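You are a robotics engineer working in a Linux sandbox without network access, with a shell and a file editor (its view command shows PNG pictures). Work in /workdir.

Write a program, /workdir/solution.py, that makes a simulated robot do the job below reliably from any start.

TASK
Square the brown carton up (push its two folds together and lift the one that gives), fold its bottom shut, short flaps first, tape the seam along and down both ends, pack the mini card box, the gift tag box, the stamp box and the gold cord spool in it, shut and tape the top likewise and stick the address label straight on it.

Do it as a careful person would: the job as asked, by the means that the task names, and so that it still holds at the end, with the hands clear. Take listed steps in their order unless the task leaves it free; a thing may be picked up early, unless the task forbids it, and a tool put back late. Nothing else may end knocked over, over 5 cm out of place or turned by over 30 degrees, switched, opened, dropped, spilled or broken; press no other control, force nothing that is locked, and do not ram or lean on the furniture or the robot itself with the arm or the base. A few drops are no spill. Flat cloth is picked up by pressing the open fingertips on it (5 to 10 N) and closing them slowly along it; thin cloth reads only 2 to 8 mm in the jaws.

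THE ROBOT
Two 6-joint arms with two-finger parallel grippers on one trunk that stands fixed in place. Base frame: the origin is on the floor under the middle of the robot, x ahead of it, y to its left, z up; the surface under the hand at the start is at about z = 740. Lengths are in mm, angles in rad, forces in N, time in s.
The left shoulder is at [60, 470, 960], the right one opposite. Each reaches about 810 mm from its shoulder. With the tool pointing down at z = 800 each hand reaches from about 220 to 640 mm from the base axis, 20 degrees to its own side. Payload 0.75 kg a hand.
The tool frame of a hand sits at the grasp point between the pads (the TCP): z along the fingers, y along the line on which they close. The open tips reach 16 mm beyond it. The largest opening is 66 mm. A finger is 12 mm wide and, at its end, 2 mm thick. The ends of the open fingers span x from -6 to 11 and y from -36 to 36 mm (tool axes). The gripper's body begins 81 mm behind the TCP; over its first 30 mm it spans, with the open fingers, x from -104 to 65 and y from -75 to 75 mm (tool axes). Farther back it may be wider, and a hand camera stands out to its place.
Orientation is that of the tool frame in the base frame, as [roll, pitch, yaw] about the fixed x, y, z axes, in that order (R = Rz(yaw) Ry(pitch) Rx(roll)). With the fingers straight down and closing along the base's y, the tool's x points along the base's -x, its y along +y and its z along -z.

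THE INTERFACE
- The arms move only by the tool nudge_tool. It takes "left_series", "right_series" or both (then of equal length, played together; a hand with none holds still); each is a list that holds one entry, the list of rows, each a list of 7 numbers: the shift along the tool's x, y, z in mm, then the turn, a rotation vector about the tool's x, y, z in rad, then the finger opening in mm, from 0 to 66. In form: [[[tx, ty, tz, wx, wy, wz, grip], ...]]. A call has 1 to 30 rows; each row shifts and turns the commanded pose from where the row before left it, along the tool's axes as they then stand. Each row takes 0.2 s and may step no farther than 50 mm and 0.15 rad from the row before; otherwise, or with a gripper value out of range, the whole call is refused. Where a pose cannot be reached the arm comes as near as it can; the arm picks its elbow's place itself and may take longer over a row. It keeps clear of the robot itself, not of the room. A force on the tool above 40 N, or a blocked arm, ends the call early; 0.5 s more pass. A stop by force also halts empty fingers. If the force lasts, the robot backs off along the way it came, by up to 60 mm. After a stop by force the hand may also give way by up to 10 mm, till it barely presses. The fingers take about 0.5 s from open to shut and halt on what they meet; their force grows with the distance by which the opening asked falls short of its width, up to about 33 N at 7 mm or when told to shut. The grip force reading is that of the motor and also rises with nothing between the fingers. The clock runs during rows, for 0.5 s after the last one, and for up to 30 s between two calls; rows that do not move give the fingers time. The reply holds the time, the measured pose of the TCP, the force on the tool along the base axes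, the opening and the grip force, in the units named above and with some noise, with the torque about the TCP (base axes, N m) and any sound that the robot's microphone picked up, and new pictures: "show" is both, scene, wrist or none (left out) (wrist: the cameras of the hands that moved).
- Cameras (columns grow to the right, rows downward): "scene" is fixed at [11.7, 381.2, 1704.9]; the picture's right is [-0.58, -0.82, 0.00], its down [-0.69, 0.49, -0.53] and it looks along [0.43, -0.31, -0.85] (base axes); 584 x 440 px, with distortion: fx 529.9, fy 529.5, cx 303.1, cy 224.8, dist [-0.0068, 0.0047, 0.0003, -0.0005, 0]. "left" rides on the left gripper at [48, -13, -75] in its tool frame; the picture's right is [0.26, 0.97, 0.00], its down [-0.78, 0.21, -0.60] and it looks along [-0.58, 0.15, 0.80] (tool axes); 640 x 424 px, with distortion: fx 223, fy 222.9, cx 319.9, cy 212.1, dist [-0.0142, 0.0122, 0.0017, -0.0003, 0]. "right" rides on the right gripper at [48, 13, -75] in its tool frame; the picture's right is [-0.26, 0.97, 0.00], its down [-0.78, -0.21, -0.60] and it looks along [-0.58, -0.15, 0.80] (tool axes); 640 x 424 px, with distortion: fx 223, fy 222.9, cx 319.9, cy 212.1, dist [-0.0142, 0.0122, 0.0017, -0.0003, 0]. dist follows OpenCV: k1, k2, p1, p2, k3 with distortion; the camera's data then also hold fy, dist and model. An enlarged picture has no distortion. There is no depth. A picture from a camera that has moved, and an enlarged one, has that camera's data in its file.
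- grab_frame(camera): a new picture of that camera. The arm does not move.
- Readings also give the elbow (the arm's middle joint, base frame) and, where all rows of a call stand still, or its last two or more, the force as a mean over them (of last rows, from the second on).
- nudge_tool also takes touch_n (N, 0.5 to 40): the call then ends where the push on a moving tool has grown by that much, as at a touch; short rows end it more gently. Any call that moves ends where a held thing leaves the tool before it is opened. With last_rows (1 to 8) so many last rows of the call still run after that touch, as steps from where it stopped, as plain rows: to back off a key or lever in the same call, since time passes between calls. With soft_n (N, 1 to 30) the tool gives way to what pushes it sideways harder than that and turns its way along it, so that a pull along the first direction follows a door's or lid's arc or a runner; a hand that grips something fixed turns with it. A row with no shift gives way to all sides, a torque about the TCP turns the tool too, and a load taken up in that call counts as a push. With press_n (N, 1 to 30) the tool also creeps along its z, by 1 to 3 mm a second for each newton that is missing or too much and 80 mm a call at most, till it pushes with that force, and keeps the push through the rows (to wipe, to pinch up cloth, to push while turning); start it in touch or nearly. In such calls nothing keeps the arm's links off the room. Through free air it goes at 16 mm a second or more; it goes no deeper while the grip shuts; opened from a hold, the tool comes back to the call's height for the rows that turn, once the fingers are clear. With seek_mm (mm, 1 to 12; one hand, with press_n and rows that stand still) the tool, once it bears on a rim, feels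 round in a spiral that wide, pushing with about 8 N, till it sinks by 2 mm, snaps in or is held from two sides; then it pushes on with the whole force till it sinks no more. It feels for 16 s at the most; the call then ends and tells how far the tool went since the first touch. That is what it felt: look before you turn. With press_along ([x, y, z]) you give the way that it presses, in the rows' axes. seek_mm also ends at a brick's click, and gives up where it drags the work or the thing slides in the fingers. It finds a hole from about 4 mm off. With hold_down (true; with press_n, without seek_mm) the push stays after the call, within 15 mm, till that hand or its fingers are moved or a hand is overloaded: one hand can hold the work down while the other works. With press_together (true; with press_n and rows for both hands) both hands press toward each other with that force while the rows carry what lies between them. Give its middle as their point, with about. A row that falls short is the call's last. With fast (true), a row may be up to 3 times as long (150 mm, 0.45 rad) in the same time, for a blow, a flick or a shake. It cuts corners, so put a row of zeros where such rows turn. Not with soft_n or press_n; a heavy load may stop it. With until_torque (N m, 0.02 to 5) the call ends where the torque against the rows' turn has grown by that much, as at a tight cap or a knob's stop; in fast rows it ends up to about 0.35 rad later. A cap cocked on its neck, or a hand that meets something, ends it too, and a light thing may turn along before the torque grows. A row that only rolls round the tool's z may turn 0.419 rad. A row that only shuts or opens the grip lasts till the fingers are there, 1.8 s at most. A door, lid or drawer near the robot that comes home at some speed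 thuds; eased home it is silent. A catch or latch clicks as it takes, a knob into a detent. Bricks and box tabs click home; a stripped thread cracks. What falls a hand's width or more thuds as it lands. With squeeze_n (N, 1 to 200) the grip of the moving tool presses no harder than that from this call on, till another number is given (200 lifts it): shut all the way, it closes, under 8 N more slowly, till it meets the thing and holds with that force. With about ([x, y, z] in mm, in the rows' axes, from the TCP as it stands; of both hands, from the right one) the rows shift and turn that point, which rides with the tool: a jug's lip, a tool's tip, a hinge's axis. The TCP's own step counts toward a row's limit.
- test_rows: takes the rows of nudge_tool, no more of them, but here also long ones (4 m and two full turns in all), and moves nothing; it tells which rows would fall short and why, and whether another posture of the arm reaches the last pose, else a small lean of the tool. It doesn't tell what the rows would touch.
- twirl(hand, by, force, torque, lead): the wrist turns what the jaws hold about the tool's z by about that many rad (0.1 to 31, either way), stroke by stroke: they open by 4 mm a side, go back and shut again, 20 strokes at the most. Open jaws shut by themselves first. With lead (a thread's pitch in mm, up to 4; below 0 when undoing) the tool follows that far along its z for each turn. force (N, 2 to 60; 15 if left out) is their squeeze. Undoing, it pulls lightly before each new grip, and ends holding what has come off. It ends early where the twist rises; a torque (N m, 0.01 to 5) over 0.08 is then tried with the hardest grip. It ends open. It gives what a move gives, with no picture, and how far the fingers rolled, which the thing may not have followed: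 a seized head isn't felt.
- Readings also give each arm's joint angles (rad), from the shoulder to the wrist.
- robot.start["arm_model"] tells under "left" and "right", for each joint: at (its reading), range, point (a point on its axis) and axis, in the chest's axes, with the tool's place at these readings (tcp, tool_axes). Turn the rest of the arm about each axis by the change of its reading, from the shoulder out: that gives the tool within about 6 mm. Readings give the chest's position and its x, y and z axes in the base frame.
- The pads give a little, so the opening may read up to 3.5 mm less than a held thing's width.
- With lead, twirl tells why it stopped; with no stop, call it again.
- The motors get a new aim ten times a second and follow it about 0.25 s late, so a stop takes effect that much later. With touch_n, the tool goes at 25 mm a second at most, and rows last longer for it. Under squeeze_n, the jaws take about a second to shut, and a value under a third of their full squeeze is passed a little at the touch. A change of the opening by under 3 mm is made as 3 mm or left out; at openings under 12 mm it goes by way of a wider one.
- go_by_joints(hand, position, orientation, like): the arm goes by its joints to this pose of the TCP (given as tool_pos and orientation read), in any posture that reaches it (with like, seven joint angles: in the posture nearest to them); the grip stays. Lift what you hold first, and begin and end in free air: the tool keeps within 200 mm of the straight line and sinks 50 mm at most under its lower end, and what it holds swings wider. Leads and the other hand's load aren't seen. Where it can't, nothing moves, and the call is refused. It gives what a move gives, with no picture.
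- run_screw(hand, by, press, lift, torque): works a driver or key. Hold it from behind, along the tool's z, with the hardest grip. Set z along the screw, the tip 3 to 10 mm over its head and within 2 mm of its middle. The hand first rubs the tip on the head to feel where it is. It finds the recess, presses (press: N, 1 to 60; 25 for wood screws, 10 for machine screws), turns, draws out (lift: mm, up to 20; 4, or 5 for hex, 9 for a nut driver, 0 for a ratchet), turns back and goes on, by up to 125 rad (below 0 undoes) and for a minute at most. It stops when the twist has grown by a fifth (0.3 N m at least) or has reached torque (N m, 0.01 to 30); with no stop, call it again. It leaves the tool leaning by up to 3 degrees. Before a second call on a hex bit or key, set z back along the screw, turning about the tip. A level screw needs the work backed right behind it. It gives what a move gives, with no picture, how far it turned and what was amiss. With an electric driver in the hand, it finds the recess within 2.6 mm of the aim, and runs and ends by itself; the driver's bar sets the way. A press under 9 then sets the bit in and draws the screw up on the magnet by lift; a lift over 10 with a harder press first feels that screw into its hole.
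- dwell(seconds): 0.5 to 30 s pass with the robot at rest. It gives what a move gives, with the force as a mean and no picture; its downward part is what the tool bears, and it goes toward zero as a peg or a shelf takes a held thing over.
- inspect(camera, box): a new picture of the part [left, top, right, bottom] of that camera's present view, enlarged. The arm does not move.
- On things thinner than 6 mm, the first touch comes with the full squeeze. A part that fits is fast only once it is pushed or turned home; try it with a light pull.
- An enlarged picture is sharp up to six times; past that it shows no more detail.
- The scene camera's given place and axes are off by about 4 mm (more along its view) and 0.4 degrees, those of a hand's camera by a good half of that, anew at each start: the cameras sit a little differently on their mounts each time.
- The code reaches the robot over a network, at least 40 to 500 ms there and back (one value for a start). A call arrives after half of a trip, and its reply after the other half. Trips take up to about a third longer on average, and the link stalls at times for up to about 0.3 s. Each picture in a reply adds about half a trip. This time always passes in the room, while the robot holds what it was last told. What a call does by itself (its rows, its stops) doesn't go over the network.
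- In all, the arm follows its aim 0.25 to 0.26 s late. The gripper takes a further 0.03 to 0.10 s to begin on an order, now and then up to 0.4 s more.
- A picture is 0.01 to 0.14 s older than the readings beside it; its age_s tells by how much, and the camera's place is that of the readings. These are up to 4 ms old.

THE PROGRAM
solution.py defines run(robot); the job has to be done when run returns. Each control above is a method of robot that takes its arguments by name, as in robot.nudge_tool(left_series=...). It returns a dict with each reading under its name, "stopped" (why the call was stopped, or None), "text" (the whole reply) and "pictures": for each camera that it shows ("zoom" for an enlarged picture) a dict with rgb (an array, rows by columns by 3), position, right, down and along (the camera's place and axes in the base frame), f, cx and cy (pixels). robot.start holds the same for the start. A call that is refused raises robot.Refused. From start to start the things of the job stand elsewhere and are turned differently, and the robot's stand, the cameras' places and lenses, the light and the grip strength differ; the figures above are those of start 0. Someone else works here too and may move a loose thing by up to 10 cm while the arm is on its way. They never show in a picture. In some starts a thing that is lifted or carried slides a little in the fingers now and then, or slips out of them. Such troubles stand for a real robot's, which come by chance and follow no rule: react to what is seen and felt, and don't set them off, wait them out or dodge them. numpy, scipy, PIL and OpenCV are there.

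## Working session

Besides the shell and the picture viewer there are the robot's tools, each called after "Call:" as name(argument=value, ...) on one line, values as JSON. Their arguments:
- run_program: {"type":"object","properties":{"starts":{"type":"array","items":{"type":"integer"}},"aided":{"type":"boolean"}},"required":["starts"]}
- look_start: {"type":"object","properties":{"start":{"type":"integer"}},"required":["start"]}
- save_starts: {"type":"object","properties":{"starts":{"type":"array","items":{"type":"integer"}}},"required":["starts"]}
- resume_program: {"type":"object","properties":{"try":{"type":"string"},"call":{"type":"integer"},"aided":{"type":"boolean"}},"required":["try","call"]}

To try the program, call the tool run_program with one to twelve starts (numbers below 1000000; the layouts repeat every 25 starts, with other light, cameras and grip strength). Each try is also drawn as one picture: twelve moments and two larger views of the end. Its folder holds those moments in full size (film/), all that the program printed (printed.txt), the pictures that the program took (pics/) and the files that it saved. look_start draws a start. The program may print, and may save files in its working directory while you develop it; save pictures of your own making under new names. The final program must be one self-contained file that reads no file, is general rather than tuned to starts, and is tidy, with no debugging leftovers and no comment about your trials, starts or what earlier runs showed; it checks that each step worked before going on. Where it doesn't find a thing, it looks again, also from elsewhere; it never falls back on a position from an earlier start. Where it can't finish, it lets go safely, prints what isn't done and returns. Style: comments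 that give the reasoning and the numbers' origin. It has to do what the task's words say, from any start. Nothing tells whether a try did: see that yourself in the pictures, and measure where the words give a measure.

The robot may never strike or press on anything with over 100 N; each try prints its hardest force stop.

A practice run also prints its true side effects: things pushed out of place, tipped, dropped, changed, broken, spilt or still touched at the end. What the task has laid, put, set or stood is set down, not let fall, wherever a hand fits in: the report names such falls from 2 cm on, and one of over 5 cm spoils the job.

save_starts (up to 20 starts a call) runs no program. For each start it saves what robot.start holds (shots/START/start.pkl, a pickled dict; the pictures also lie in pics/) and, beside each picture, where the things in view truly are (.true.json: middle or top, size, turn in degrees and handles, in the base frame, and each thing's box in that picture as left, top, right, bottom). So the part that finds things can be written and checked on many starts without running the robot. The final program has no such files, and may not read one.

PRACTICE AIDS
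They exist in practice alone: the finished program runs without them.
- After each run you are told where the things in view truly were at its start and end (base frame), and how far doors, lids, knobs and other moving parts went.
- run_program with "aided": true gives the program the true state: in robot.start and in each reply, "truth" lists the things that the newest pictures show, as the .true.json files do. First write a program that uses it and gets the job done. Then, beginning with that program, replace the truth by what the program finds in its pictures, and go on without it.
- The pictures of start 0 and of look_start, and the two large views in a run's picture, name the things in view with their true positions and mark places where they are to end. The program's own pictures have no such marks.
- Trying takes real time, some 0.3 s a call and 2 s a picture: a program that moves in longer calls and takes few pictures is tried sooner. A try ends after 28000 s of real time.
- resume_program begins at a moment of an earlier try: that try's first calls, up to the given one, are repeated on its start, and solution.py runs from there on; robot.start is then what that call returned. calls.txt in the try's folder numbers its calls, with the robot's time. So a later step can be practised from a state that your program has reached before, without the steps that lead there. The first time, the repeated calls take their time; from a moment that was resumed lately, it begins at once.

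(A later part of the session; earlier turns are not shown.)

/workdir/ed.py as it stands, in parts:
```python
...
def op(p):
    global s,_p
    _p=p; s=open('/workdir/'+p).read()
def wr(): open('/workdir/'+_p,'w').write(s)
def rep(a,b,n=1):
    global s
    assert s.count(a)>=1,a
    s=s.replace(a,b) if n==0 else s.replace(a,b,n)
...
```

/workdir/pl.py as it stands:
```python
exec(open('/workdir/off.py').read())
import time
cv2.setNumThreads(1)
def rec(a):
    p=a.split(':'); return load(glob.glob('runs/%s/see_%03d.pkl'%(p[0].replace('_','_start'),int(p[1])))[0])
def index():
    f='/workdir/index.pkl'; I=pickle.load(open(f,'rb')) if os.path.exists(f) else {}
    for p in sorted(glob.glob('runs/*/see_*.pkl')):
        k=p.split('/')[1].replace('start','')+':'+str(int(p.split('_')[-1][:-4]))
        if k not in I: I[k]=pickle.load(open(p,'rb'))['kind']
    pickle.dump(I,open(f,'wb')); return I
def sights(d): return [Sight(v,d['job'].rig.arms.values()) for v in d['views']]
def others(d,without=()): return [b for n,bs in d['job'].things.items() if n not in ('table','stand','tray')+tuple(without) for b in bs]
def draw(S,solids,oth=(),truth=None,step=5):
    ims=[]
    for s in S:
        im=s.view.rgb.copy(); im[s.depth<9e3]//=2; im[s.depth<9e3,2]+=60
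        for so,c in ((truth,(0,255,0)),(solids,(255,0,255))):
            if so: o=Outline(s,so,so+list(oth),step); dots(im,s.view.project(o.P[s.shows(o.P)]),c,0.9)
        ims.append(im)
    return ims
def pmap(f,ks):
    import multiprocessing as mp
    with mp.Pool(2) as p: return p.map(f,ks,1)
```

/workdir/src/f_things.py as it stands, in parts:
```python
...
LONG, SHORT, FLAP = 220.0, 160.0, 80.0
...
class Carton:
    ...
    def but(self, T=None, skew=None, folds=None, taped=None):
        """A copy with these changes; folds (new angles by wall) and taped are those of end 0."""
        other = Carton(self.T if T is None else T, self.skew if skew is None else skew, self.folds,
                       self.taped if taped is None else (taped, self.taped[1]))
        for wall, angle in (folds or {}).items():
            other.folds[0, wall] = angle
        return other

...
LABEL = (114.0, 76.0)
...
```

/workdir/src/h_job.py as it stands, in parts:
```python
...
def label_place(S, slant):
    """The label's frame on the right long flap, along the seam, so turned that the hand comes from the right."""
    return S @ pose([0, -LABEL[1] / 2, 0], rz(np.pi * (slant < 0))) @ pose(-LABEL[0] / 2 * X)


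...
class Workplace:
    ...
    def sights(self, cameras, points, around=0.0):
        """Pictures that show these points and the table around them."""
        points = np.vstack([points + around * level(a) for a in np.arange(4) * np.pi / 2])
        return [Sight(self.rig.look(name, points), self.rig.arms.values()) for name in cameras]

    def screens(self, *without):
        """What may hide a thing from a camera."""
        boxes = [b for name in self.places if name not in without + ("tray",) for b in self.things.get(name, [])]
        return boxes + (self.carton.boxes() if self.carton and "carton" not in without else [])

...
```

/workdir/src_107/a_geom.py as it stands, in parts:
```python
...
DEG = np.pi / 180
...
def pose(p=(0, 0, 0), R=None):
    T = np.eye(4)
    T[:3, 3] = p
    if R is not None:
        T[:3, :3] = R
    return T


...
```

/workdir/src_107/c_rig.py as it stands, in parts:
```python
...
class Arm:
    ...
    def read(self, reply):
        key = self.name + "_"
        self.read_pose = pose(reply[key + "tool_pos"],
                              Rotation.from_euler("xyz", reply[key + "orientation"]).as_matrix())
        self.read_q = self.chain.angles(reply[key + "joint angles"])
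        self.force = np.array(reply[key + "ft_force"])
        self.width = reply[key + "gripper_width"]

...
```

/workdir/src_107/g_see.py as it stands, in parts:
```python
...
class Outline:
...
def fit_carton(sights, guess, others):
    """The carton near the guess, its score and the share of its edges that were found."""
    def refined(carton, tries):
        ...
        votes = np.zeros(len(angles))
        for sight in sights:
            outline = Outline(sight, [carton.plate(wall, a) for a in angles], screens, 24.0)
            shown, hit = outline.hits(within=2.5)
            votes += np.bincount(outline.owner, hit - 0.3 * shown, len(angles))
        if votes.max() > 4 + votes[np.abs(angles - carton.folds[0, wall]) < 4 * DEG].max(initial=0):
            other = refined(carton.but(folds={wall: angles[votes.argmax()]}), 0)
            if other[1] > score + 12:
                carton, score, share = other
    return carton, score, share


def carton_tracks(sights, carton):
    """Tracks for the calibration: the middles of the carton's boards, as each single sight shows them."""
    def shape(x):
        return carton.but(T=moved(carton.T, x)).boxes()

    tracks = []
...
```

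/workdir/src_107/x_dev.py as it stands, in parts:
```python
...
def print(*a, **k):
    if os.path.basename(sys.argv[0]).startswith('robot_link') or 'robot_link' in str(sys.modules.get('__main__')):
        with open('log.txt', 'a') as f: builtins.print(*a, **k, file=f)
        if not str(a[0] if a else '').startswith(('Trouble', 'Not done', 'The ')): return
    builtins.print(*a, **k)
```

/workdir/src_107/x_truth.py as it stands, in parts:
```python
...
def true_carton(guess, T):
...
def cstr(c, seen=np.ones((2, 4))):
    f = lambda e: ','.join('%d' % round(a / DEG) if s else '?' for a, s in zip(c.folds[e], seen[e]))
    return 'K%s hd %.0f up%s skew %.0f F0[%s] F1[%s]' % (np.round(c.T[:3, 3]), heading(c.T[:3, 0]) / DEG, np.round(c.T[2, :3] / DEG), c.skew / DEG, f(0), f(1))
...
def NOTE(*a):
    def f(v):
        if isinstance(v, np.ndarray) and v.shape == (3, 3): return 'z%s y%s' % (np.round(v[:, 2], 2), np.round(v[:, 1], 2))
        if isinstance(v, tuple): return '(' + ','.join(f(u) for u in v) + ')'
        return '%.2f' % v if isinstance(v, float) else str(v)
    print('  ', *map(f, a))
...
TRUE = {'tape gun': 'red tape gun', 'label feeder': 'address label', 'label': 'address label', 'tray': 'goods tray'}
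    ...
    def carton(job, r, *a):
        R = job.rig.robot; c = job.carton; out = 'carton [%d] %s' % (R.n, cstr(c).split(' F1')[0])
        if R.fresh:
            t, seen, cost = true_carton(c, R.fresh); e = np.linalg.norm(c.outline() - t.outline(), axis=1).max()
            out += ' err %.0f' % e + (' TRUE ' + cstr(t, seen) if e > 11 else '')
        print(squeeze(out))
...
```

View /workdir/v/a.png

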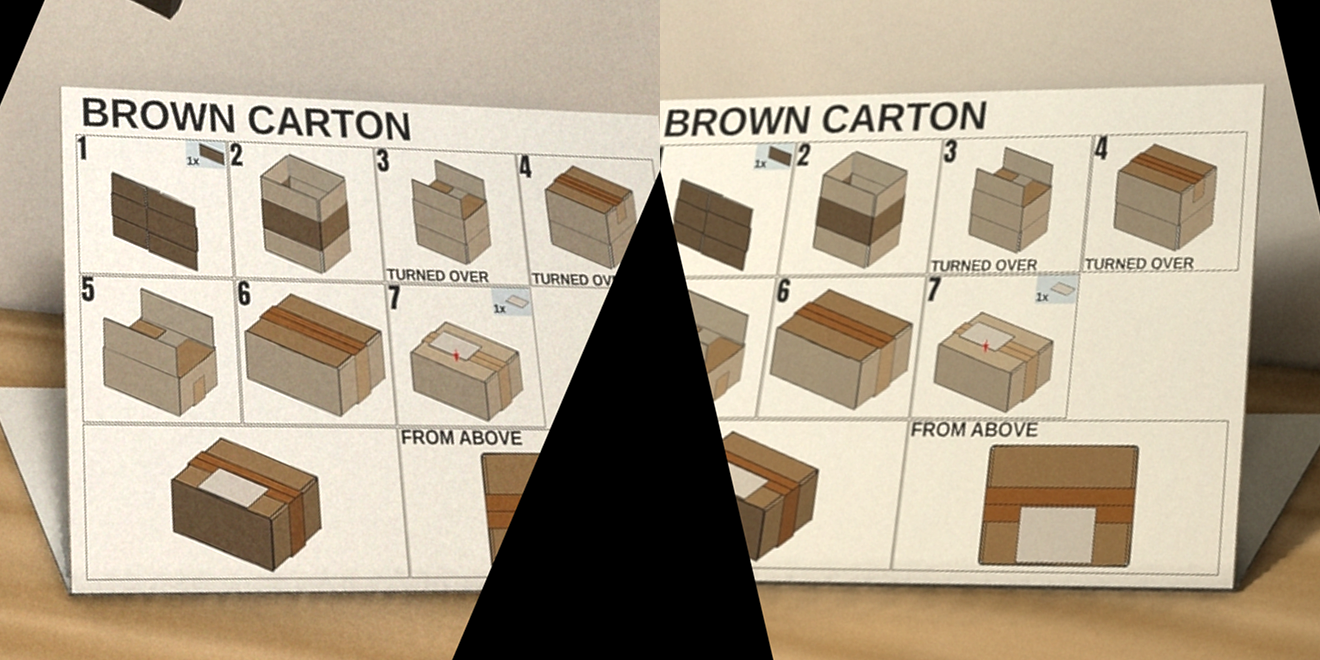

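```bash
cd /workdir && sed -n 284,794p src/h_job.py
```

```text
class Folding(Workplace):
    """Opening, turning and folding the carton."""

    # -- Squaring -----------------------------------------------------------

    def plan_square(self, C):
        """Cost, rotation of the left hand and choice for the right one, for opening the carton at this place."""
        rig = self.rig
        scenes = [self.scene(lying_carton(C, max(FLAT, skew * DEG))) for skew in SWEEP[:, 0]]

        def holding(R):
            rocks = [{80: ROCK, 92: -ROCK}.get(skew, 0) for skew in SWEEP[1:, 0]]
            return [pinning(C, R, -141, 0)] + [pinning(C, R @ rz(rock)) for rock in rocks]

        cost, R = choose(rig.left, stances(C[:3, :3] @ [0, 1, -1], 30, closing=Z, step=5), holding, scenes, 0.0)
        if R is None:
            return np.inf, None, None
        # Lifted farther from the held edge than this, the carton would tip over that edge.
        options = [((place + 105) / 25 + (steep / 20) ** 2 + (bearing / 40) ** 2, (place, steep, bearing, side))
                   for place in (-105, -92, -80) for steep in (0, 7, 14, 20) for bearing in range(-30, 51, 10)
                   for side in (1, -1)]
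        holder = arm_balls(rig.left, rig.left.solve(pinning(C, R)), 0.0)
        scenes = [scene.beside(holder) for scene in scenes]
        more, choice = choose(rig.right, options, lambda c: lifting(C, c), scenes, OPEN)
        return cost + more, R, choice

    def make_room(self):
        """Slide the flat carton to where the left hand can come at its near edge and the right one under its fold."""
        rig, C = self.rig, self.carton.floor()
        outline, hand = at(inv(C), self.carton.outline()), hand_balls(OPEN, -1)
        fingers = at(lifting(HERE, (-105, 7, 0, 1))[0], hand[:, :3])
        tray, gun = (Obstacles(self.things[name]) for name in ("tray", "tape gun"))
        opened = Obstacles(lying_carton(HERE, SWEEP[-1, 0] * DEG).boxes())
        goods = box_corners([b for name in GOODS for b in self.things[name]])

        def rate(F):
            # Opened beyond square, the left wall leans out over the goods; beside the gun a finger has to fit in.
            room = np.array([[thing.distance(at(blend(C, F, s), outline)).min() for thing in (tray, gun)]
                             for s in (0, 0.3, 0.6, 1)])
            spare = np.r_[room[-1], opened.distance(at(inv(F), goods)).min(),
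                          (gun.distance(at(F, fingers)) - hand[:, 3]).min()]
            x, y, bearing = F[0, 3], F[1, 3], heading(F[:3, 0]) / DEG
            # The left hand has most room with the carton 485 mm out and lying across; far out and to the left, the
            # right hand would not reach the end of its sweep.
            off = np.r_[(x - 485) / 35, (bearing + 86) / 25, max(0, y + x / 2 - bearing - 490) / 25,
                        np.maximum([20, 25, 15, 20] - spare, 0) / 9]
            brushing = np.maximum(np.minimum(room[0], 12) - room, 0).sum()
            return off @ off + brushing + (F is not C) * (0.7 + gap(F, C) @ np.array([0.003, 0.5]))

        places = [C] + [pose([x, C[1, 3] + y, TABLE], rz(a * DEG))
                        for x in range(440, 516, 15) for y in range(-64, 65, 8) for a in range(-102, -73, 4)]
        best, goal = np.inf, C
        for rough, F in sorted(((rate(F), F) for F in places), key=lambda pair: pair[0])[:40]:
            cost = rough + self.plan_square(F)[0] if rough + 0.8 < best else np.inf
            if cost < best:
                best, goal = cost, F
        NOTE("room", np.round(C[:2, 3]), heading(C[:3, 0]) / DEG, rate(C), "->", np.round(goal[:2, 3]), heading(goal[:3, 0]) / DEG, rate(goal), best)
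        if goal is C:
            return
        frames = [blend(C, goal, s) for s in np.linspace(0, 1, 4)]
        cartons = [lying_carton(F, self.carton.skew) for F in frames]
        scenes = [self.scene(c) for c in cartons]

        def touching(hand, R, up=0.0):
            return [tip_pose(at(F, [-50 if hand == "left" else 170, -65, 3 * BOARD + up]), R) for F in frames]

        tasks = {h: (gripping(Z), lambda R, h=h: touching(h, R, 3)) for h in HANDS}
        _, choices = choose_both(rig.arms, tasks, scenes, 0.0)
        if choices is None:
            raise Trouble("the hands have no room to slide the carton")
        NOTE("slide", _, *choices.items())
        rig.left.grip = rig.right.grip = 0
        self.approach(**{h: touching(h, R, 10)[0] for h, R in choices.items()})
        paths = {h: [rig.arms[h].pressing(T, -8 * Z + 2.5 * k * unit(poses[-1][:3, 3] - poses[0][:3, 3] + 1e-3))
                     for T, k in zip(poses, (0, 1, 1, 1))] for h, R in choices.items() for poses in [touching(h, R)]}
        self.move(speed=40, rest=1, **{h: p[0] for h, p in paths.items()})
        self.move(speed=60, rest=1, **{h: p[1:] for h, p in paths.items()})
        self.carton = cartons[-1]
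        self.move(speed=80, **{h: touching(h, R, 50)[-1] for h, R in choices.items()})
        self.see_carton()

    def square_up(self):
        """Push the right fold toward the left one and up. The left hand keeps the lower layer from lifting along."""
        if self.carton.skew < 8 * DEG:
            self.make_room()
        rig, C = self.rig, self.carton.floor()
        way = C[:3, :3]
        _, R, choice = self.plan_square(C)
        if choice is None:
            raise Trouble("the hands have no room to open the carton")
        NOTE("square", _, R, choice)
        arc = lifting(C, choice, pressed=True)

        def outside(out, heights):
            return {"left": pinning(C, R, -123 - out, heights[0]),
                    "right": shifted(arc[0], way @ [1.2 * out, 0, heights[1]])}

        def reached(out, heights, speed):
            self.move(speed=speed, rest=2, **outside(out, heights))
            return heights + np.array([arm.now[2, 3] - arm.aim[2, 3] for arm in rig.arms.values()])

        rig.left.grip, rig.right.grip = 0, OPEN
        self.travel(rest=1, **outside(24, (55, 75)))
        self.confirm()
        # The lowest flap juts out 4 mm from under the others, and the fold stands 5 mm off the table. A pad that
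        # touches the table sticks, so the tips feel where it is, and then skim in: one over that ledge, one under the
        # fold.
        reached(19, (12, 10), 80)
        floor = reached(19, (-6, -3), 25)
        skim = floor + (4.5, 2.5)
        reached(19, skim, 20)
        aimed = 2 * skim - reached(14, skim, 20)
        NOTE("floor", floor, aimed - skim)
        self.move(left=outside(0, aimed)["left"], speed=20, rest=1)
        self.move(left=rig.left.pressing(outside(0, floor + BOARD)["left"], -12 * Z), speed=20, rest=1)
        NOTE("down", at(inv(C), at(rig.left.now, TIP * Z)) - floor[0] * Z)
        self.move(right=outside(0, aimed)["right"], speed=25, rest=1)
        NOTE("under", at(inv(C), at(rig.right.now, [0, -choice[3] * OPEN / 2, TIP])) - floor[1] * Z, rig.right.force)
        self.move(right=arc[1:], speed=45, rest=18)     # slowly: the folds are the stiffer the faster they are bent
        self.move(right=arc[-2:4:-1] + [arc[5] @ pose(-30 * Z)], speed=100)
        self.carton = lying_carton(C, 90 * DEG)
        self.unpin(C)
        self.see_carton()

    def unpin(self, C):
        """Take the left hand off the lowest flap.

        A fingertip may have dug into the board and would carry the carton off, so the hand rocks from corner to corner
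        first, and then a look tells whether the flap has stayed on the table.
        """
        left, lying = self.rig.left, self.carton
        here = left.now
        away = [shifted(here, C[:3, :3] @ d) for d in ([0, -2, 12], [0, -22, 18], [0, -40, 60])]
        # The carton as it would be with its near edge carried to the last of these poses.
        hung = lying.but(T=C @ pose(-47 * Y) @ turn_about(130 * Y, -13 * DEG * X) @ inv(C) @ lying.T)
        for _ in range(3):
            self.move(left=[left.pressing(here @ pose(R=rz(k * ROCK)), -3 * Z) for k in (0, 1, -1)], speed=40, spin=0.4)
            self.move(left=[away[0] @ pose(R=rz(-ROCK))] + away[1:], speed=60, rest=1)
            sights = self.sights(CAMERAS, lying.outline())
            _, down, _ = fit_carton(sights, lying, self.screens("carton"))
            _, up, share = fit_carton(sights, hung, self.screens("carton"))
            NOTE("unpin", down, up, share)
            if share < FOUND or up <= 1.2 * down:
                return
        raise Trouble("the carton clings to the left hand")

    # -- Turning the carton -------------------------------------------------

    def facing(self, pair, *cartons):
        """Which of the two walls of a pair each hand works on: the one that looks toward its shoulder."""
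        toward = sum(c.wall(pair)[:3, 0] @ Y for c in cartons or [self.carton])
        return {"left": pair + 2 * (toward < 0), "right": pair + 2 * (toward >= 0)}

    def roll(self):
        """Lay the carton that stands with its shut end up on its far side, so that the open end looks toward the robot.

        Only the pads have friction, so each open hand straddles an edge and presses one pad's end on a wall, near the
        corner that is to rise. That makes a free pivot: the lifted carton tips by its own weight, till it hangs beyond
        the angle at which its lowest edge passes under the pivot. That edge is set down, and the carton rolled over it.
        """
        rig, carton = self.rig, self.carton
        up, rising = -Z, -np.sign(carton.T[0, 1]) * Y
        corners = at(inv(carton.T), box_corners(carton.boxes()))
        edge = corners[np.argmin(corners @ (up + rising))]
        pivot = rising * (SHORT / 2 - 17) + up * 26
        hang = 64 * DEG
        axis, spin = np.cross(rising, up), wrap(2 * heading(carton.T[:3, 0]) - np.pi) / -2

        def lying(place):
            return [carton.but(T=pose([*place, 0], rz(spin) @ carton.T[:3, :3] @ rot(axis * np.pi / 2))).on_table()]

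        last, = lying(self.spots((505, -10), lying)[0][1])
        landing = [last.but(T=last.T @ turn_about(edge, axis * (a - np.pi / 2)))
                   for a in np.linspace(hang - 6 * DEG, np.pi / 2, 4)]
        hanging = at(landing[0].T, pivot) - 0.3 * (at(last.T, pivot) - at(landing[0].T, pivot))
        cartons = [carton]
        for s in np.linspace(0, 1, 7)[1:]:
            R = rz(s * s * spin) @ carton.T[:3, :3] @ rot(axis * s * hang)
            way = (1 - s * s) * at(carton.T, pivot) + s * s * hanging
            cartons.append(carton.but(T=pose(way - R @ pivot, R)).on_table(14 * (s > 0.6)))
        cartons += landing
        walls, scenes = self.facing(0, *cartons), [self.scene(c) for c in cartons]
        turns = [np.arctan2(c.T[2, :3] @ rising, c.T[2, :3] @ up) for c in cartons]

        def holding(hand, choice, off=0.0):
            round_, tilt, slant, side = choice
            poses = []
            for c, turn in zip(cartons, turns):
                n = c.wall(walls[hand])[:3, 0]
                point = at(c.T, pivot)
                point = point + n * (n @ (c.wall(walls[hand])[:3, 3] - point) + BOARD / 2 + off)
                followed = np.clip(1.2 * (turn - 22 * DEG), 0, 50 * DEG)    # of the carton's turn, by the hand
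                free = c.T[:3, :3] @ rot(-axis * (round_ * DEG + turn - followed)) @ up
                across = np.sin(tilt * DEG) * free - np.cos(tilt * DEG) * n
                z = rot(across * slant * DEG) @ (-np.cos(tilt * DEG) * free - np.sin(tilt * DEG) * n)
                poses.append(tip_pose(point + across * OPEN / 2, axes(z, y=side * across)))
            return poses

        options = [(((a - 25) / 60) ** 2 + (slant / 25) ** 2 + abs(tilt - 42) / 20, (a, tilt, slant, side))
                   for a in range(-15, 66, 10) for tilt in (42, 50) for slant in (-30, -15, 0, 15, 30)
                   for side in (1, -1)]
        choices = {h: self.pick(h, options, lambda c: holding(h, c, 3), scenes, "take hold of the carton", OPEN)
                   for h in HANDS}
        rig.left.grip = rig.right.grip = OPEN
        self.approach(**{h: holding(h, c, 8)[0] for h, c in choices.items()})
        rig.settle(*HANDS, tries=1)
        paths = {h: [rig.arms[h].pressing(T, -7 * c.wall(walls[h])[:3, 0], [0, -choice[-1] * OPEN / 2, TIP])
                     for T, c in zip(holding(h, choice), cartons)] for h, choice in choices.items()}
        self.move(speed=30, rest=1, **{h: p[0] for h, p in paths.items()})
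        self.move(speed=80, rest=1, **{h: p[1:] for h, p in paths.items()})
        self.carton = last
        away = {h: holding(h, c, 10)[-1] for h, c in choices.items()}
        self.move(speed=60, **{h: [T, T @ pose(-40 * Z)] for h, T in away.items()})
        self.see_carton()

    def steer(self, spots, states, walls):
        """Take the carton by the flap of one of these walls through states(place), with the hand and to the place that
        suit best."""
        rig, best, hand = self.rig, np.inf, None
        for rough, place in spots:
            for h, wall in product(HANDS, walls if rough + 1.5 < best else ()):
                way = states(place)
                cost, found = self.plan({h: self.pinch(wall, (0, 20, -20, 40, -40, 60, -60), way)}, way, [wall])
                if found and rough + cost < best:
                    best, hand, paths, cartons = rough + cost, h, found, way
        if hand is None:
            raise Trouble("the hands have no room to take the carton by a flap")
        poses = paths[hand]
        rig.arms[hand].grip = 36
        self.approach(**{hand: poses[0]})
        rig.settle(hand, tries=1)
        rig.fingers(squeeze=18, rows=6, **{hand: 0})
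        self.move(speed=90, rest=1, **{hand: poses[1:]})
        self.carton = cartons[-1]
        rig.fingers(**{hand: 36})
        self.withdraw(**{hand: 55})
        self.see_carton()

    def stand_up(self):
        """Raise the lying carton by its upper flap, so that this end comes on top. Its lowest edge would wedge on the
        table as it passes under the hand, so it is lifted clear by then."""
        carton = self.carton
        axis, spin = unit(np.cross(carton.T[:3, 2], Z)), wrap(2 * heading(carton.T[:3, 0]) - np.pi) / -2

        def raising(place):
            shift, cartons = np.r_[place - carton.T[:2, 3], 0], []
            for s in np.linspace(0, 1, 10):
                T = pose(carton.T[:3, 3] + s * shift, rz(s * spin) @ rot(axis * s * np.pi / 2) @ carton.T[:3, :3])
                cartons.append(carton.but(T=T).on_table(np.interp(s, [0.2, 0.45], [0, CARRY])))
            return cartons + [cartons[-1].on_table(2)]

        self.steer(self.spots((420, carton.T[1, 3]), lambda place: raising(place)[3::3]), raising,
                   [1 if carton.T[2, 1] > 0 else 3])

    def swing(self, wanted, bearing, slack=1.0):
        """Turn and shift the standing carton by one of its long flaps, till its length lies along the bearing
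        (degrees). With goods in it, it is too heavy for the flap and stays on the table."""
        T = self.carton.T
        spin, lift = wrap(2 * (bearing * DEG - heading(T[:3, 0]))) / 2, CARRY if len(self.goods) == len(GOODS) else 3
< truncated lines 260-272 >
...----------------------

    def pinch(self, wall, asides, cartons):
        """Options and path for holding a flap between the pads while the carton passes through these states."""
        def path(choice):
            aside, slant, side = choice
            return [c.flap(wall) @ pose([0, aside, FLAP - 10], axes(rx(slant * DEG) @ -Z, y=side * X)) for c in cartons]

        return [(((aside - asides[0]) / 50) ** 2 + (slant / 45) ** 2, (aside, slant, side))
                for aside in asides for slant in range(-50, 51, 10) for side in (1, -1)], path

    def push(self, wall, asides, cartons):
        """Options and path for keeping the shut fingertips on a flap while it goes through these states."""
        angles = np.array([c.folds[0, wall] for c in cartons]) / DEG
        inward, W = np.sign(angles[-1] - angles[0]), cartons[0].wall(wall)[:3, :3]

        def path(choice):
            R, rise, aside = choice
            return [tip_pose(at(c.flap(wall), [inward * (BOARD / 2 + 2 + 8 * (a == angles[0])), aside, PUSH_REACH]),
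                             rot(-W[:, 1] * rise * DEG * (a - angles[0]) / (angles[-1] - angles[0])) @ R)
                    for c, a in zip(cartons, angles)]

        # A finger's sides spread by 21 degrees, so it must lean more than that from the flap to touch with its tip.
        lean = -15 if inward < 0 else 38 - angles[0] / (2 if angles[0] < 0 else 3)
        return [(cost + abs(rise) / 100 + k / 3, (R, rise, aside))
                for cost, R in stances(W @ [-np.tan(lean * DEG), -asides[0] / 80, -1], 30, step=15)
                for rise in ((0, -20) if inward < 0 else (0, 20, 35)) for k, aside in enumerate(asides)], path

    def bear(self, wall, asides, cartons):
        """As push, for holding the carton fast through a flap that comes to lie on the goods."""
        def path(choice):
            R, aside = choice
            return [tip_pose(at(c.flap(wall), [BOARD / 2 + 8 * (c is cartons[0]), aside, 46]), R) for c in cartons]

        return [(cost + k / 3, (R, aside))
                for cost, R in gripping(cartons[-1].flap(wall)[:3, 0]) for k, aside in enumerate(asides)], path

    def plan(self, tasks, cartons, walls):
        """Cost and tool poses for the tasks (options and path) of one or both hands on the flaps of these walls."""
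        arms, scenes = self.rig.arms, [self.scene(c, stubs=walls) for c in cartons[:1] + cartons]
        whole = {h: (options, lambda choice, path=path: [path(choice)[0] @ pose(-55 * Z)] + path(choice))
                 for h, (options, path) in tasks.items()}
        if len(tasks) == 2:
            cost, choices = choose_both(arms, whole, scenes, 15.0)
        else:
            (hand, task), = whole.items()
            idle = arms[opposite(hand)]
            cost, choice = choose(arms[hand], *task, [scene.beside(arm_balls(idle, idle.q)) for scene in scenes], 15.0)
            choices = choice and {hand: choice}
        NOTE("plan", walls, cost, *(choices or {}).items())
        return cost, choices and {h: tasks[h][1](choice) for h, choice in choices.items()}

    def bend(self, *alternatives):
        """Bend flaps by the best of the alternatives, and return the hands' paths. An alternative has, for one or both
        hands, the method (pinch, bear or push), the wall, the angles (degrees) and the places along the flap.

        The carton slides more easily than a flap bends, so a hand that pinches or bears takes up the other one's push,
        and a hand whose flap lies shut holds the carton down through it.
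        """
        rig, carton, plans = self.rig, self.carton, []
        for moves in alternatives:
            walls = [wall for _, wall, _, _ in moves.values()]
            cartons = [carton.but(folds=dict(zip(walls, step)))
                       for step in np.transpose([angles for _, _, angles, _ in moves.values()]) * DEG]
            tasks = {h: method(wall, asides, cartons) for h, (method, wall, _, asides) in moves.items()}
            plans.append((*self.plan(tasks, cartons, walls), moves, cartons))
        _, paths, moves, cartons = min(plans, key=lambda plan: plan[0])
        if paths is None:
            raise Trouble("the hands have no room to fold the flaps")
        forces, pinchers = {}, [h for h in moves if moves[h][0] == self.pinch]
        for h, (_, wall, angles, _) in moves.items():
            forces[h] = np.array([0 * Z if a == angles[0] else -HOLD_DOWN * Z if a == angles[-1] > 90 else
                                  -flap_torque(wall, a - carton.folds[0, wall] / DEG) / PUSH_REACH * c.flap(wall)[:3, 0]
                                  for a, c in zip(angles, cartons)])
            rig.arms[h].grip = 36 if h in pinchers else 0
        for h in moves:
            if moves[h][0] != self.push:
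                forces[h][:, :2] = -forces[opposite(h)][:, :2]
        self.approach(**{h: p[0] for h, p in paths.items()})
        for h in pinchers:
            forces[h][:, 2] = -4
            rig.settle(h, tries=1)
            rig.fingers(squeeze=30, rows=6, **{h: 0})
        aims = {h: [rig.arms[h].pressing(*pair) for pair in zip(p, forces[h])][1:] for h, p in paths.items()}
        self.move(speed=28, rest=15, **aims)
        self.carton = cartons[-1]
        return paths

    def let_go(self, paths, walls):
        """Let bent flaps spring back, which they do by about four tenths."""
        self.move(speed=70, **{h: [p[-3], shifted(p[-3] @ pose(-25 * Z), 45 * Z)] for h, p in paths.items()})
        self.carton = self.carton.but(folds={wall: SPRING_BACK * self.carton.folds[0, wall] for wall in walls})
        self.see_carton()

    def face_robot(self, slack):
        """Stand the carton across, where both hands reach over its flaps; to be packed, nearer to the goods."""
        self.swing((395, 50) if self.carton.taped[1] else (400, 0), -90, slack)

    def flare(self):
        """Bend the long flaps out of the hands' way: the near one between the pads, the far one from inside."""
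        self.face_robot(1)
        near, far = (3, 1) if self.carton.T[0, 1] > 0 else (1, 3)
        rest = self.carton.folds[0] / DEG
        pulled = np.linspace(rest[near], -48, 5)
        pushed = np.r_[rest[far] + 10, np.linspace(rest[far], -48, 5)[1:]]
        paths = self.bend(*({a: (self.pinch, near, pulled, [0, 20, -20]), b: (self.push, far, pushed, [0, 20, -20])}
                            for a, b in (HANDS, HANDS[::-1])))
        self.move(speed=70, **{h: p[-3] for h, p in paths.items()})
        self.rig.fingers(**dict.fromkeys(HANDS, 20))
        self.let_go(paths, (1, 3))

    def plan_short(self, hand, held, first, second):
        """Cost, the holder's pose, the other hand's poses at these angles, and the lever of its second push."""
        carton, holder, wall = self.carton, opposite(hand), self.facing(0)[hand]
        W, corner = carton.wall(wall)[:3, :3], 1 if held == (wall + 1) % 4 else -1
        holding = self.pinch(held, [corner * a for a in (70, 55, 40)], [carton])
        cost, hold = self.plan({holder: holding}, [carton], [held])
        if hold is None:
            return np.inf, None, None, None
        # The open tube gives way by 10 degrees, till the flap comes down between the long walls and squares it.
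        giving = carton.skew - corner * 10 * DEG * (carton.folds[1, 1] < 1)
        skews = np.r_[np.interp(first, [0, 15, 60, 100], [carton.skew, giving, giving, np.pi / 2]),
                      [np.pi / 2] * len(second)]
        cartons = [carton.sheared(skew, held).but(folds={wall: a * DEG}) for skew, a in zip(skews, first + second)]
        scenes = [self.scene(c, more=[box(c.flap(i), [-10, -LONG / 2, 30], [10, LONG / 2, FLAP + 8]) for i in (1, 3)],
                             other=(holder, hold[holder][0])) for c in cartons]

        def pushing(choice):
            lean, twist, aside, reach = choice
            poses = []
            for c, (y, z) in zip(cartons, [(64, 68)] * len(first) + [(aside, reach)] * len(second)):
                inward = np.interp(c.folds[0, wall] / DEG, [0, 149], [32, 0])
                R = axes(W @ [-np.tan(inward * DEG), corner * np.tan(lean * DEG), -1], y=rz(twist * DEG) @ W[:, 0])
                poses.append(tip_pose(at(c.flap(wall), [BOARD / 2 + 2, corner * y, z]), R))
            return poses

        options = [(abs(lean - 15) / 30 + (50 - aside) / 30 + (58 - reach) / 12, (lean, twist + half, aside, reach))
                   for lean in range(5, 31, 5) for twist in range(-45, 46, 15) for half in (0, 180)
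                   for aside in (50, 42, 34) for reach in (58, 52, 46)]
        more, choice = choose(self.rig.arms[hand], options, pushing, scenes, 0.0)
        more -= 5 * W[:, 0] @ carton.wall(held)[:3, 0]      # at a narrow corner the flap would jam on the held one
        NOTE("short", hand, held, cost, more, choice)
        return (cost + more, hold[holder][0], pushing(choice), choice[-1]) if choice else (np.inf, None, None, None)

    def fold_short(self, hand, deep):
        """Crease a short flap.

        The carton slides or shears more easily than a flap bends, so the other hand holds a long flap, and the first
        push is slow and near their common corner. A deep second one, nearer to the fold, where the hand has room, takes
        the flap on down into the carton, so that it stays level when let go.
        """
        self.face_robot(2.2)
        rig, carton = self.rig, self.carton
        holder, wall = opposite(hand), self.facing(0)[hand]
        rest = carton.folds[0, wall] / DEG
        first, second = [-14, 15, 35, 60, 80, 100], [42, 65, 90, 110, 125, 138, 151] if deep else [42]
        plans = [self.plan_short(hand, held, first, second) for held in (1, 3)]
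        _, hold, poses, reach = min(plans, key=lambda plan: plan[0])
        if poses is None:
            raise Trouble("the hands have no room to fold a short flap")
        rig.arms[holder].grip, rig.arms[hand].grip = 36, 0
        self.approach(**{holder: hold, hand: poses[0]})
        rig.settle(*HANDS, tries=1)
        rig.fingers(squeeze=20, rows=6, **{holder: 0})
        # The fold's torque (N mm) on its first and on its second bending, over the fingertips' lever.
        needed = np.r_[np.interp(first - rest, [0, 15, 135], [0, 250, 500]) / 68,
                       np.interp(second, [max(55, rest), 110, 149], [0, 430, 530]) / reach]
        forces = [-force * carton.flap(wall, a * DEG)[:3, 0] for a, force in zip(first + second, needed)]
        pushes = [rig.arms[hand].pressing(T, force) for T, force in zip(poses, forces)]
        holds = [rig.arms[holder].pressing(hold, -force * [1, 1, 0]) for force in forces]
        self.move(speed=10, **{hand: pushes[1:4], holder: holds[1:4]})
        self.move(speed=30, rest=5, **{hand: pushes[4:6], holder: holds[4:6]})
        self.move(speed=80, **{hand: [poses[4], poses[3], poses[2], poses[6]], holder: hold})
        if deep:
            self.move(speed=45, rest=25, **{hand: pushes[7:], holder: holds[7:]})
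            self.move(speed=80, **{hand: [poses[-3], poses[-5], poses[-6]], holder: hold})
        self.carton = carton.but(folds={wall: SPRING_BACK * max(first + second) * DEG})
        self.withdraw(**{hand: 80})
        rig.fingers(**{holder: 36})
        self.withdraw(**{holder: 55})
        self.see_carton()

    def crease_long(self):
        """Fold both long flaps down and let them go. First the seam is turned so that the right hand can tape it."""
        self.swing(*TAPING_PLACE)
        rig, walls, S, packed = self.rig, self.facing(1), self.seam_frame(), self.carton.taped[1]

        def folding(hand, wait=0, asides=(0, -20, 20)):
            first = min(CREASED, self.carton.folds[0, walls[hand]] / DEG) - 8
            angles = [first] * (1 + wait) + [a for a in (-12, 8, 25, 45, 65, 80, 91) if a > first + 10]
            return self.push, walls[hand], angles, asides

        if packed:
            # The flap over the pile could not be creased, so the left hand holds it till the first long flap lies on
            # it. The right hand pushes close to it, or the carton would swing round the left one.
            wall = 0 if self.carton.wall(0)[:3, 0] @ S[:3, 0] < 0 else 2
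            closing, first = folding("right", 2, (-40, -34, -28)), self.carton.folds[0, wall] / DEG - 8
            angles = [first, (first + ON_GOODS) / 2] + [ON_GOODS] * (len(closing[2]) - 2)
            holding = self.bear, wall, angles, (-32, -26, -38)
        else:
            # A push under the flared flap would lift the light carton and tilt it about the pinched flap's fold.
            # Bending that flap inward first presses the carton down against this.
            closing, first = folding("right", 1), self.carton.folds[0, walls["left"]] / DEG
            angles = [first] + [max(first, min(a + 28, 8)) for a in closing[2][1:]]
            holding = self.pinch, walls["left"], angles, (0, -20, 20)
        paths = self.bend({"left": holding, "right": closing})
        if packed:
            self.carton = self.carton.but(folds={wall: np.pi / 2})
        else:
            rig.fingers(left=24)
        self.move(left=rig.left.now @ pose(-15 * Z), speed=80)
        self.withdraw(left=80)
        self.let_go(paths | self.bend({"left": folding("left")}), (1, 3))

    def hold_shut(self):
        """Press both long flaps down with the left hand, a fingertip on each, clear of where the tape begins."""
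        rig, left, S = self.rig, self.rig.left, self.seam_frame()
        R = min((axes(S[:3, :3] @ [np.sin(40 * DEG), 0, -np.cos(40 * DEG)], y=s * S[:3, 1]) for s in (1, -1)),
                key=lambda R: abs(left.solve(pose(S[:3, 3], R))[5]))
        rest = min(CREASED, self.carton.folds[0, [1, 3]].min() / DEG)
        reach = 60.0    # from the folds; the jaws close as these spots near each other, so that the pads need not slide
        for angle in (rest - 12, rest + 8, (rest + 98) / 2, 90):
            T = tip_pose(at(S, [-40, 0, reach * np.cos(angle * DEG)]), R)
            left.grip = min(OPEN, SHORT + BOARD - 2 * reach * np.sin(angle * DEG))
            if angle < rest:
                self.travel(rest=1, left=shifted(T, 40 * Z))
                self.confirm()
                self.move(left=T, speed=80, rest=1)
                rig.settle("left")
            else:
                force = 2 * flap_torque(1, angle - rest) / reach + 5 * (angle == 90)
                self.move(left=left.pressing(T, -force * Z), speed=40, rest=1)
        sights, shut = self.sights(CAMERAS, self.carton.outline()), dict.fromkeys(range(4), np.pi / 2)
        carton, _, share = fit_carton(sights, self.carton.but(folds=shut), self.screens("carton"))
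        NOTE("shut", at(inv(S) @ left.now, TIP * Z), share)
        if share < FOUND or left.now[2, 3] > T[2, 3] + 9:
            raise Trouble("the long flaps do not shut")
        self.carton = self.last_seen = carton.but(folds=shut)
```

```bash
cd /workdir && cp -r src src_109 && cat > e1.py <<'EOF'
exec(open('/workdir/ed.py').read())
op('src/h_job.py')
rep('''    """The label's frame on the right long flap, along the seam, so turned that the hand comes from the right."""
    return S @ pose([0, -LABEL[1] / 2, 0],''','''    """The label's frame in the middle of the right long flap, so turned that the hand comes from the right."""
    return S @ pose([0, -FLAP / 2, 0],''')
wr()
op('src/g_see.py')
rep('''                carton, score, share = other
    return carton, score, share
''','''                carton, score, share = other
    if guess.folds[0].min() > 85 * DEG:
        # A strip that broke off early may hold the flaps shut, and its edges would pass for theirs.
        shut, *merits = refined(carton.but(folds=dict(enumerate(guess.folds[0])), taped=True), 200)
        NOTE("strip", score, merits[0])
        if merits[0] > score:
            return shut.but(taped=False), *merits
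    return carton, score, share
''')
wr()
EOF
python3 e1.py; sh b.sh; cat > t_strip.py <<'EOF'
exec(open('/workdir/pl.py').read())
def one(a):
    d=rec(a); j=d['job']; S=sights(d)
    g=j.carton.but(folds=dict.fromkeys(range(4),np.pi/2),taped=False)
    c,s,sh=fit_carton(S,g,j.screens('carton'))
    t,seen,_=true_carton(c,d['truth'])
    return '%s %s %s %.0f %.2f TRUE %s'%(a,d['kind'],cstr(c).split('skew')[1].split('F1')[0],s,sh,cstr(t,seen).split('skew')[1].split('F1')[0])
ks=['109_259:705','109_259:717','109_259:609','109_259:616','109_259:589','109_259:733','106_234:642','106_234:683','109_259:810','109_259:324']
import re
for r in (250,252,254,255,257,260):
    L=open('runs/109_start%d/log.txt'%r).read()
    ks+=['109_%d:%s'%(r,n) for n in re.findall(r'== (\d+) (?:roll|take_label|seal)',L)]
for l in pmap(one,ks): print(l)
EOF
python3 t_strip.py | grep -v "strip"
```

```text
109_259:705 seek_carton  92 F0[90,90,90,90]  254 0.83 TRUE  92 F0[90,90,90,90] 
109_259:717 see_carton  92 F0[90,90,90,90]  440 0.83 TRUE  92 F0[90,90,90,90] 
109_259:609 seek_carton  93 F0[89,53,88,53]  390 0.82 TRUE  92 F0[90,53,89,53] 
109_259:616 see_carton  92 F0[89,54,89,54]  496 0.85 TRUE  92 F0[90,53,89,53] 
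109_259:589 hold_shut  92 F0[88,91,89,89]  149 0.84 TRUE  92 F0[90,90,90,90] 
109_259:733 hold_shut  92 F0[90,90,90,90]  133 0.77 TRUE  92 F0[90,90,90,90] 
106_234:642 seek_carton  93 F0[91,53,88,54]  310 0.80 TRUE  92 F0[93,53,89,53] 
106_234:683 seek_carton  92 F0[91,54,88,54]  272 0.80 TRUE  92 F0[93,53,89,53] 
109_259:810 see_carton  92 F0[90,90,90,90]  318 0.80 TRUE  92 F0[90,90,90,90] 
109_259:324 see_carton  88 F0[90,90,90,90]  324 0.79 TRUE  88 F0[92,90,91,90] 
109_250:231 see_carton  88 F0[90,53,84,54]  538 0.83 TRUE  88 F0[92,52,90,53] 
109_250:322 see_carton  88 F0[90,90,90,90]  413 0.80 TRUE  88 F0[92,90,90,90] 
109_250:575 see_carton  92 F0[91,52,87,54]  532 0.84 TRUE  92 F0[90,51,89,53] 
109_250:669 see_carton  92 F0[90,90,90,90]  426 0.80 TRUE  92 F0[90,90,90,90] 
109_252:229 see_carton  88 F0[90,53,90,54]  536 0.84 TRUE  88 F0[92,52,91,53] 
109_252:321 see_carton  88 F0[90,90,90,90]  437 0.82 TRUE  88 F0[92,90,91,90] 
109_252:572 see_carton  92 F0[95,52,89,54]  476 0.84 TRUE  92 F0[94,51,89,53] 
109_252:661 see_carton  92 F0[90,90,90,90]  405 0.80 TRUE  92 F0[94,90,90,90] 
109_254:233 see_carton  88 F0[89,53,90,54]  506 0.81 TRUE  88 F0[89,52,91,53] 
109_254:325 see_carton  88 F0[90,90,90,90]  381 0.79 TRUE  88 F0[90,90,91,90] 
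109_254:573 see_carton  92 F0[92,52,88,54]  467 0.82 TRUE  92 F0[92,51,89,53] 
109_254:668 see_carton  92 F0[90,90,90,90]  386 0.80 TRUE  92 F0[92,90,90,90] 
109_255:228 see_carton  88 F0[89,53,86,54]  573 0.86 TRUE  88 F0[92,52,90,53] 
109_255:322 see_carton  88 F0[90,90,90,90]  345 0.82 TRUE  88 F0[92,90,90,90] 
109_255:566 see_carton  93 F0[87,52,88,54]  520 0.87 TRUE  92 F0[90,51,89,53] 
109_255:655 see_carton  93 F0[90,90,90,90]  327 0.83 TRUE  92 F0[90,90,90,90] 
109_257:232 see_carton  88 F0[90,53,86,54]  437 0.82 TRUE  88 F0[92,52,90,53] 
109_257:331 see_carton  88 F0[90,90,90,90]  367 0.81 TRUE  88 F0[92,90,90,90] 
109_257:602 see_carton  92 F0[89,52,88,54]  456 0.84 TRUE  92 F0[90,51,89,53] 
109_257:696 see_carton  92 F0[90,90,90,90]  373 0.80 TRUE  92 F0[90,90,90,90] 
109_260:216 see_carton  88 F0[86,52,90,54]  507 0.81 TRUE  88 F0[92,52,91,53] 
109_260:312 see_carton  88 F0[90,90,90,90]  447 0.80 TRUE  88 F0[92,90,91,90] 
109_260:586 see_carton  92 F0[91,52,88,54]  527 0.85 TRUE  92 F0[90,51,89,53] 
109_260:682 see_carton  92 F0[90,90,90,90]  441 0.82 TRUE  92 F0[90,90,90,90] 
```

```bash
cd /workdir && for d in runs/109_start* runs/104_start* runs/103_start*; do echo -n "${d#runs/}: "; grep -h "tails" $d/log.txt | tr -s ' ' | tr '\n' '|'; echo; done; grep -B14 -A8 "tape TTT" runs/109_start253/log.txt | grep -v pick | cut -c1-150 | head -60
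```

```text
109_start250:  tails far 0.26 58 near 0.87 54| tails far 0.46 90 near 0.52 90|
109_start251:  tails far 0.24 58 near 0.67 54| tails far 0.48 90 near 0.60 90|
109_start252:  tails far 0.25 58 near 0.75 54| tails far 0.47 90 near 0.54 90|
109_start253:  tails far 0.40 58 near 0.84 38| tails far 0.45 90 near 0.77 54|
109_start254:  tails far 0.34 62 near 0.67 62| tails far 0.57 90 near 0.56 90|
109_start255:  tails far 0.34 58 near 0.83 50| tails far 0.49 90 near 0.56 90|
109_start256:  tails far 0.40 58 near 0.83 58| tails far 0.44 90 near 0.83 90|
109_start257:  tails far 0.46 62 near 0.87 58| tails far 0.41 90 near 0.79 78|
109_start258:  tails far 0.31 58 near 0.63 54| tails far 0.45 90 near 0.51 90|
109_start259:  tails far 0.20 58 near 0.75 54| tails far 0.45 90 near 0.52 90|
109_start260:  tails far 0.43 58 near 0.89 58| tails far 0.47 90 near 0.85 78|
109_start261:  tails far 0.39 58 near 0.88 34| tails far 0.43 90 near 0.82 54|
104_start226:  tails far 0.26 62 near 0.69 58| tails far 0.48 90 near 0.58 90|
104_start228:  tails far 0.37 58 near 0.89 58| tails far 0.37 90 near 0.83 70|
104_start229:  tails far 0.30 62 near 0.65 62| tails far 0.51 90 near 0.58 90|
104_start231:  tails far 0.44 62 near 0.83 58| tails far 0.46 90 near 0.83 90|
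104_start234:  tails far 0.18 62 near 0.81 54| tails far 0.49 90 near 0.51 90|
104_start235:  tails far 0.41 58 near 0.91 54| tails far 0.44 90 near 0.83 78|
104_start238:  tails far 0.32 66 near 0.70 58| tails far 0.50 90 near 0.55 90|
104_start239:  tails far 0.21 62 near 0.80 58| tails far 0.35 90 near 0.51 90|
103_start215:  tails far 0.28 62 near 0.75 58| tails far 0.49 90 near 0.52 90|
103_start216:  tails far 0.39 58 near 0.84 54| tails far 0.38 90 near 0.79 78|
103_start217:  tails far 0.36 58 near 0.86 54| tails far 0.46 90 near 0.72 90|
103_start218:  tails far 0.35 58 near 0.79 54| tails far 0.46 90 near 0.52 90|
103_start219:  tails far 0.34 58 near 0.92 58| tails far 0.42 90 near 0.66 90|
103_start222:  tails far 0.39 58 near 0.87 38| tails far 0.43 90 near 0.70 90|
103_start223:  tails far 0.32 58 near 0.85 54| tails far 0.43 90 near 0.72 90|
103_start225:  tails far 0.19 58 near 0.80 54| tails far 0.39 90 near 0.58 90|
   held gun 0.84 [ 0.7  0.6  0.1 -0.2 -0.8  0.6]
 roller [300] [-140 -3 -5] axis [-1 -57 0] w22 err [-1 0 -5 -1 0 -5]
   lay (-125.30,-25) [-117.   -1.  -13.]
   [call 304] heard: rip
   lay (-125.30,-25) [-103.    0.   10.]
   lay (-125.30,-43) [-102.    1.   -0.]
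   [call 308] heard: snap
   fit 380.89 0.81
carton [322] K[412 -27 868] hd -33 up[0 0 57] skew 88 F0[90,90,90,90] err 5
     tape left 11 11 10 10 10 11 11 10 10 10 11 11 9 9 5 11 11 11 - - -
     tape right - - - - 7 7 7 7 7 7 8 8 8 8 9 - - - 5 6 6
     tape scene 8 8 8 8 8 8 8 9 9 9 9 9 - - - - - - - - -
   tape TTTTTTTTTTTTTTTTTTTTT
   tails  far 0.40 58 near 0.84 38
== 322 roll 
   unmoved carton 0.82 [ 0. -0. -0.] 0.33
   fit 360.12 0.82
--
 roller [639] [-143 -1 -2] axis [-1 -57 0] w22 err [-1 1 -4 -2 1 -5]
   [call 642] heard: rip
   lay (-125.30,-25) [-119.   -2.  -13.]
   lay (-125.30,-25) [-105.   -2.   12.]
   lay (-125.30,-43) [-105.   -0.   -1.]
   [call 645] heard: rip
   [call 647] heard: snap
   fit 362.36 0.80
carton [661] K[422 -11 790] hd -36 up[0 0 57] skew 92 F0[90,90,90,90] err 5
     tape left 10 10 10 11 11 11 11 11 11 10 11 10 9 10 9 11 10 10 - - -
     tape right - - - 7 7 7 7 8 8 8 8 8 8 8 9 - - - 6 6 7
     tape scene 9 8 8 8 8 8 9 8 9 9 9 9 - - - - - - - - -
   tape TTTTTTTTTTTTTTTTTTTTT
   tails  far 0.45 90 near 0.77 54
== 661 take_label 
located [665] label [401 -451] -4 e[2 5 -2]
   unmoved label feeder 0.81 [ 5.  0. -2.] 0.39
== 676 lay_label 
```

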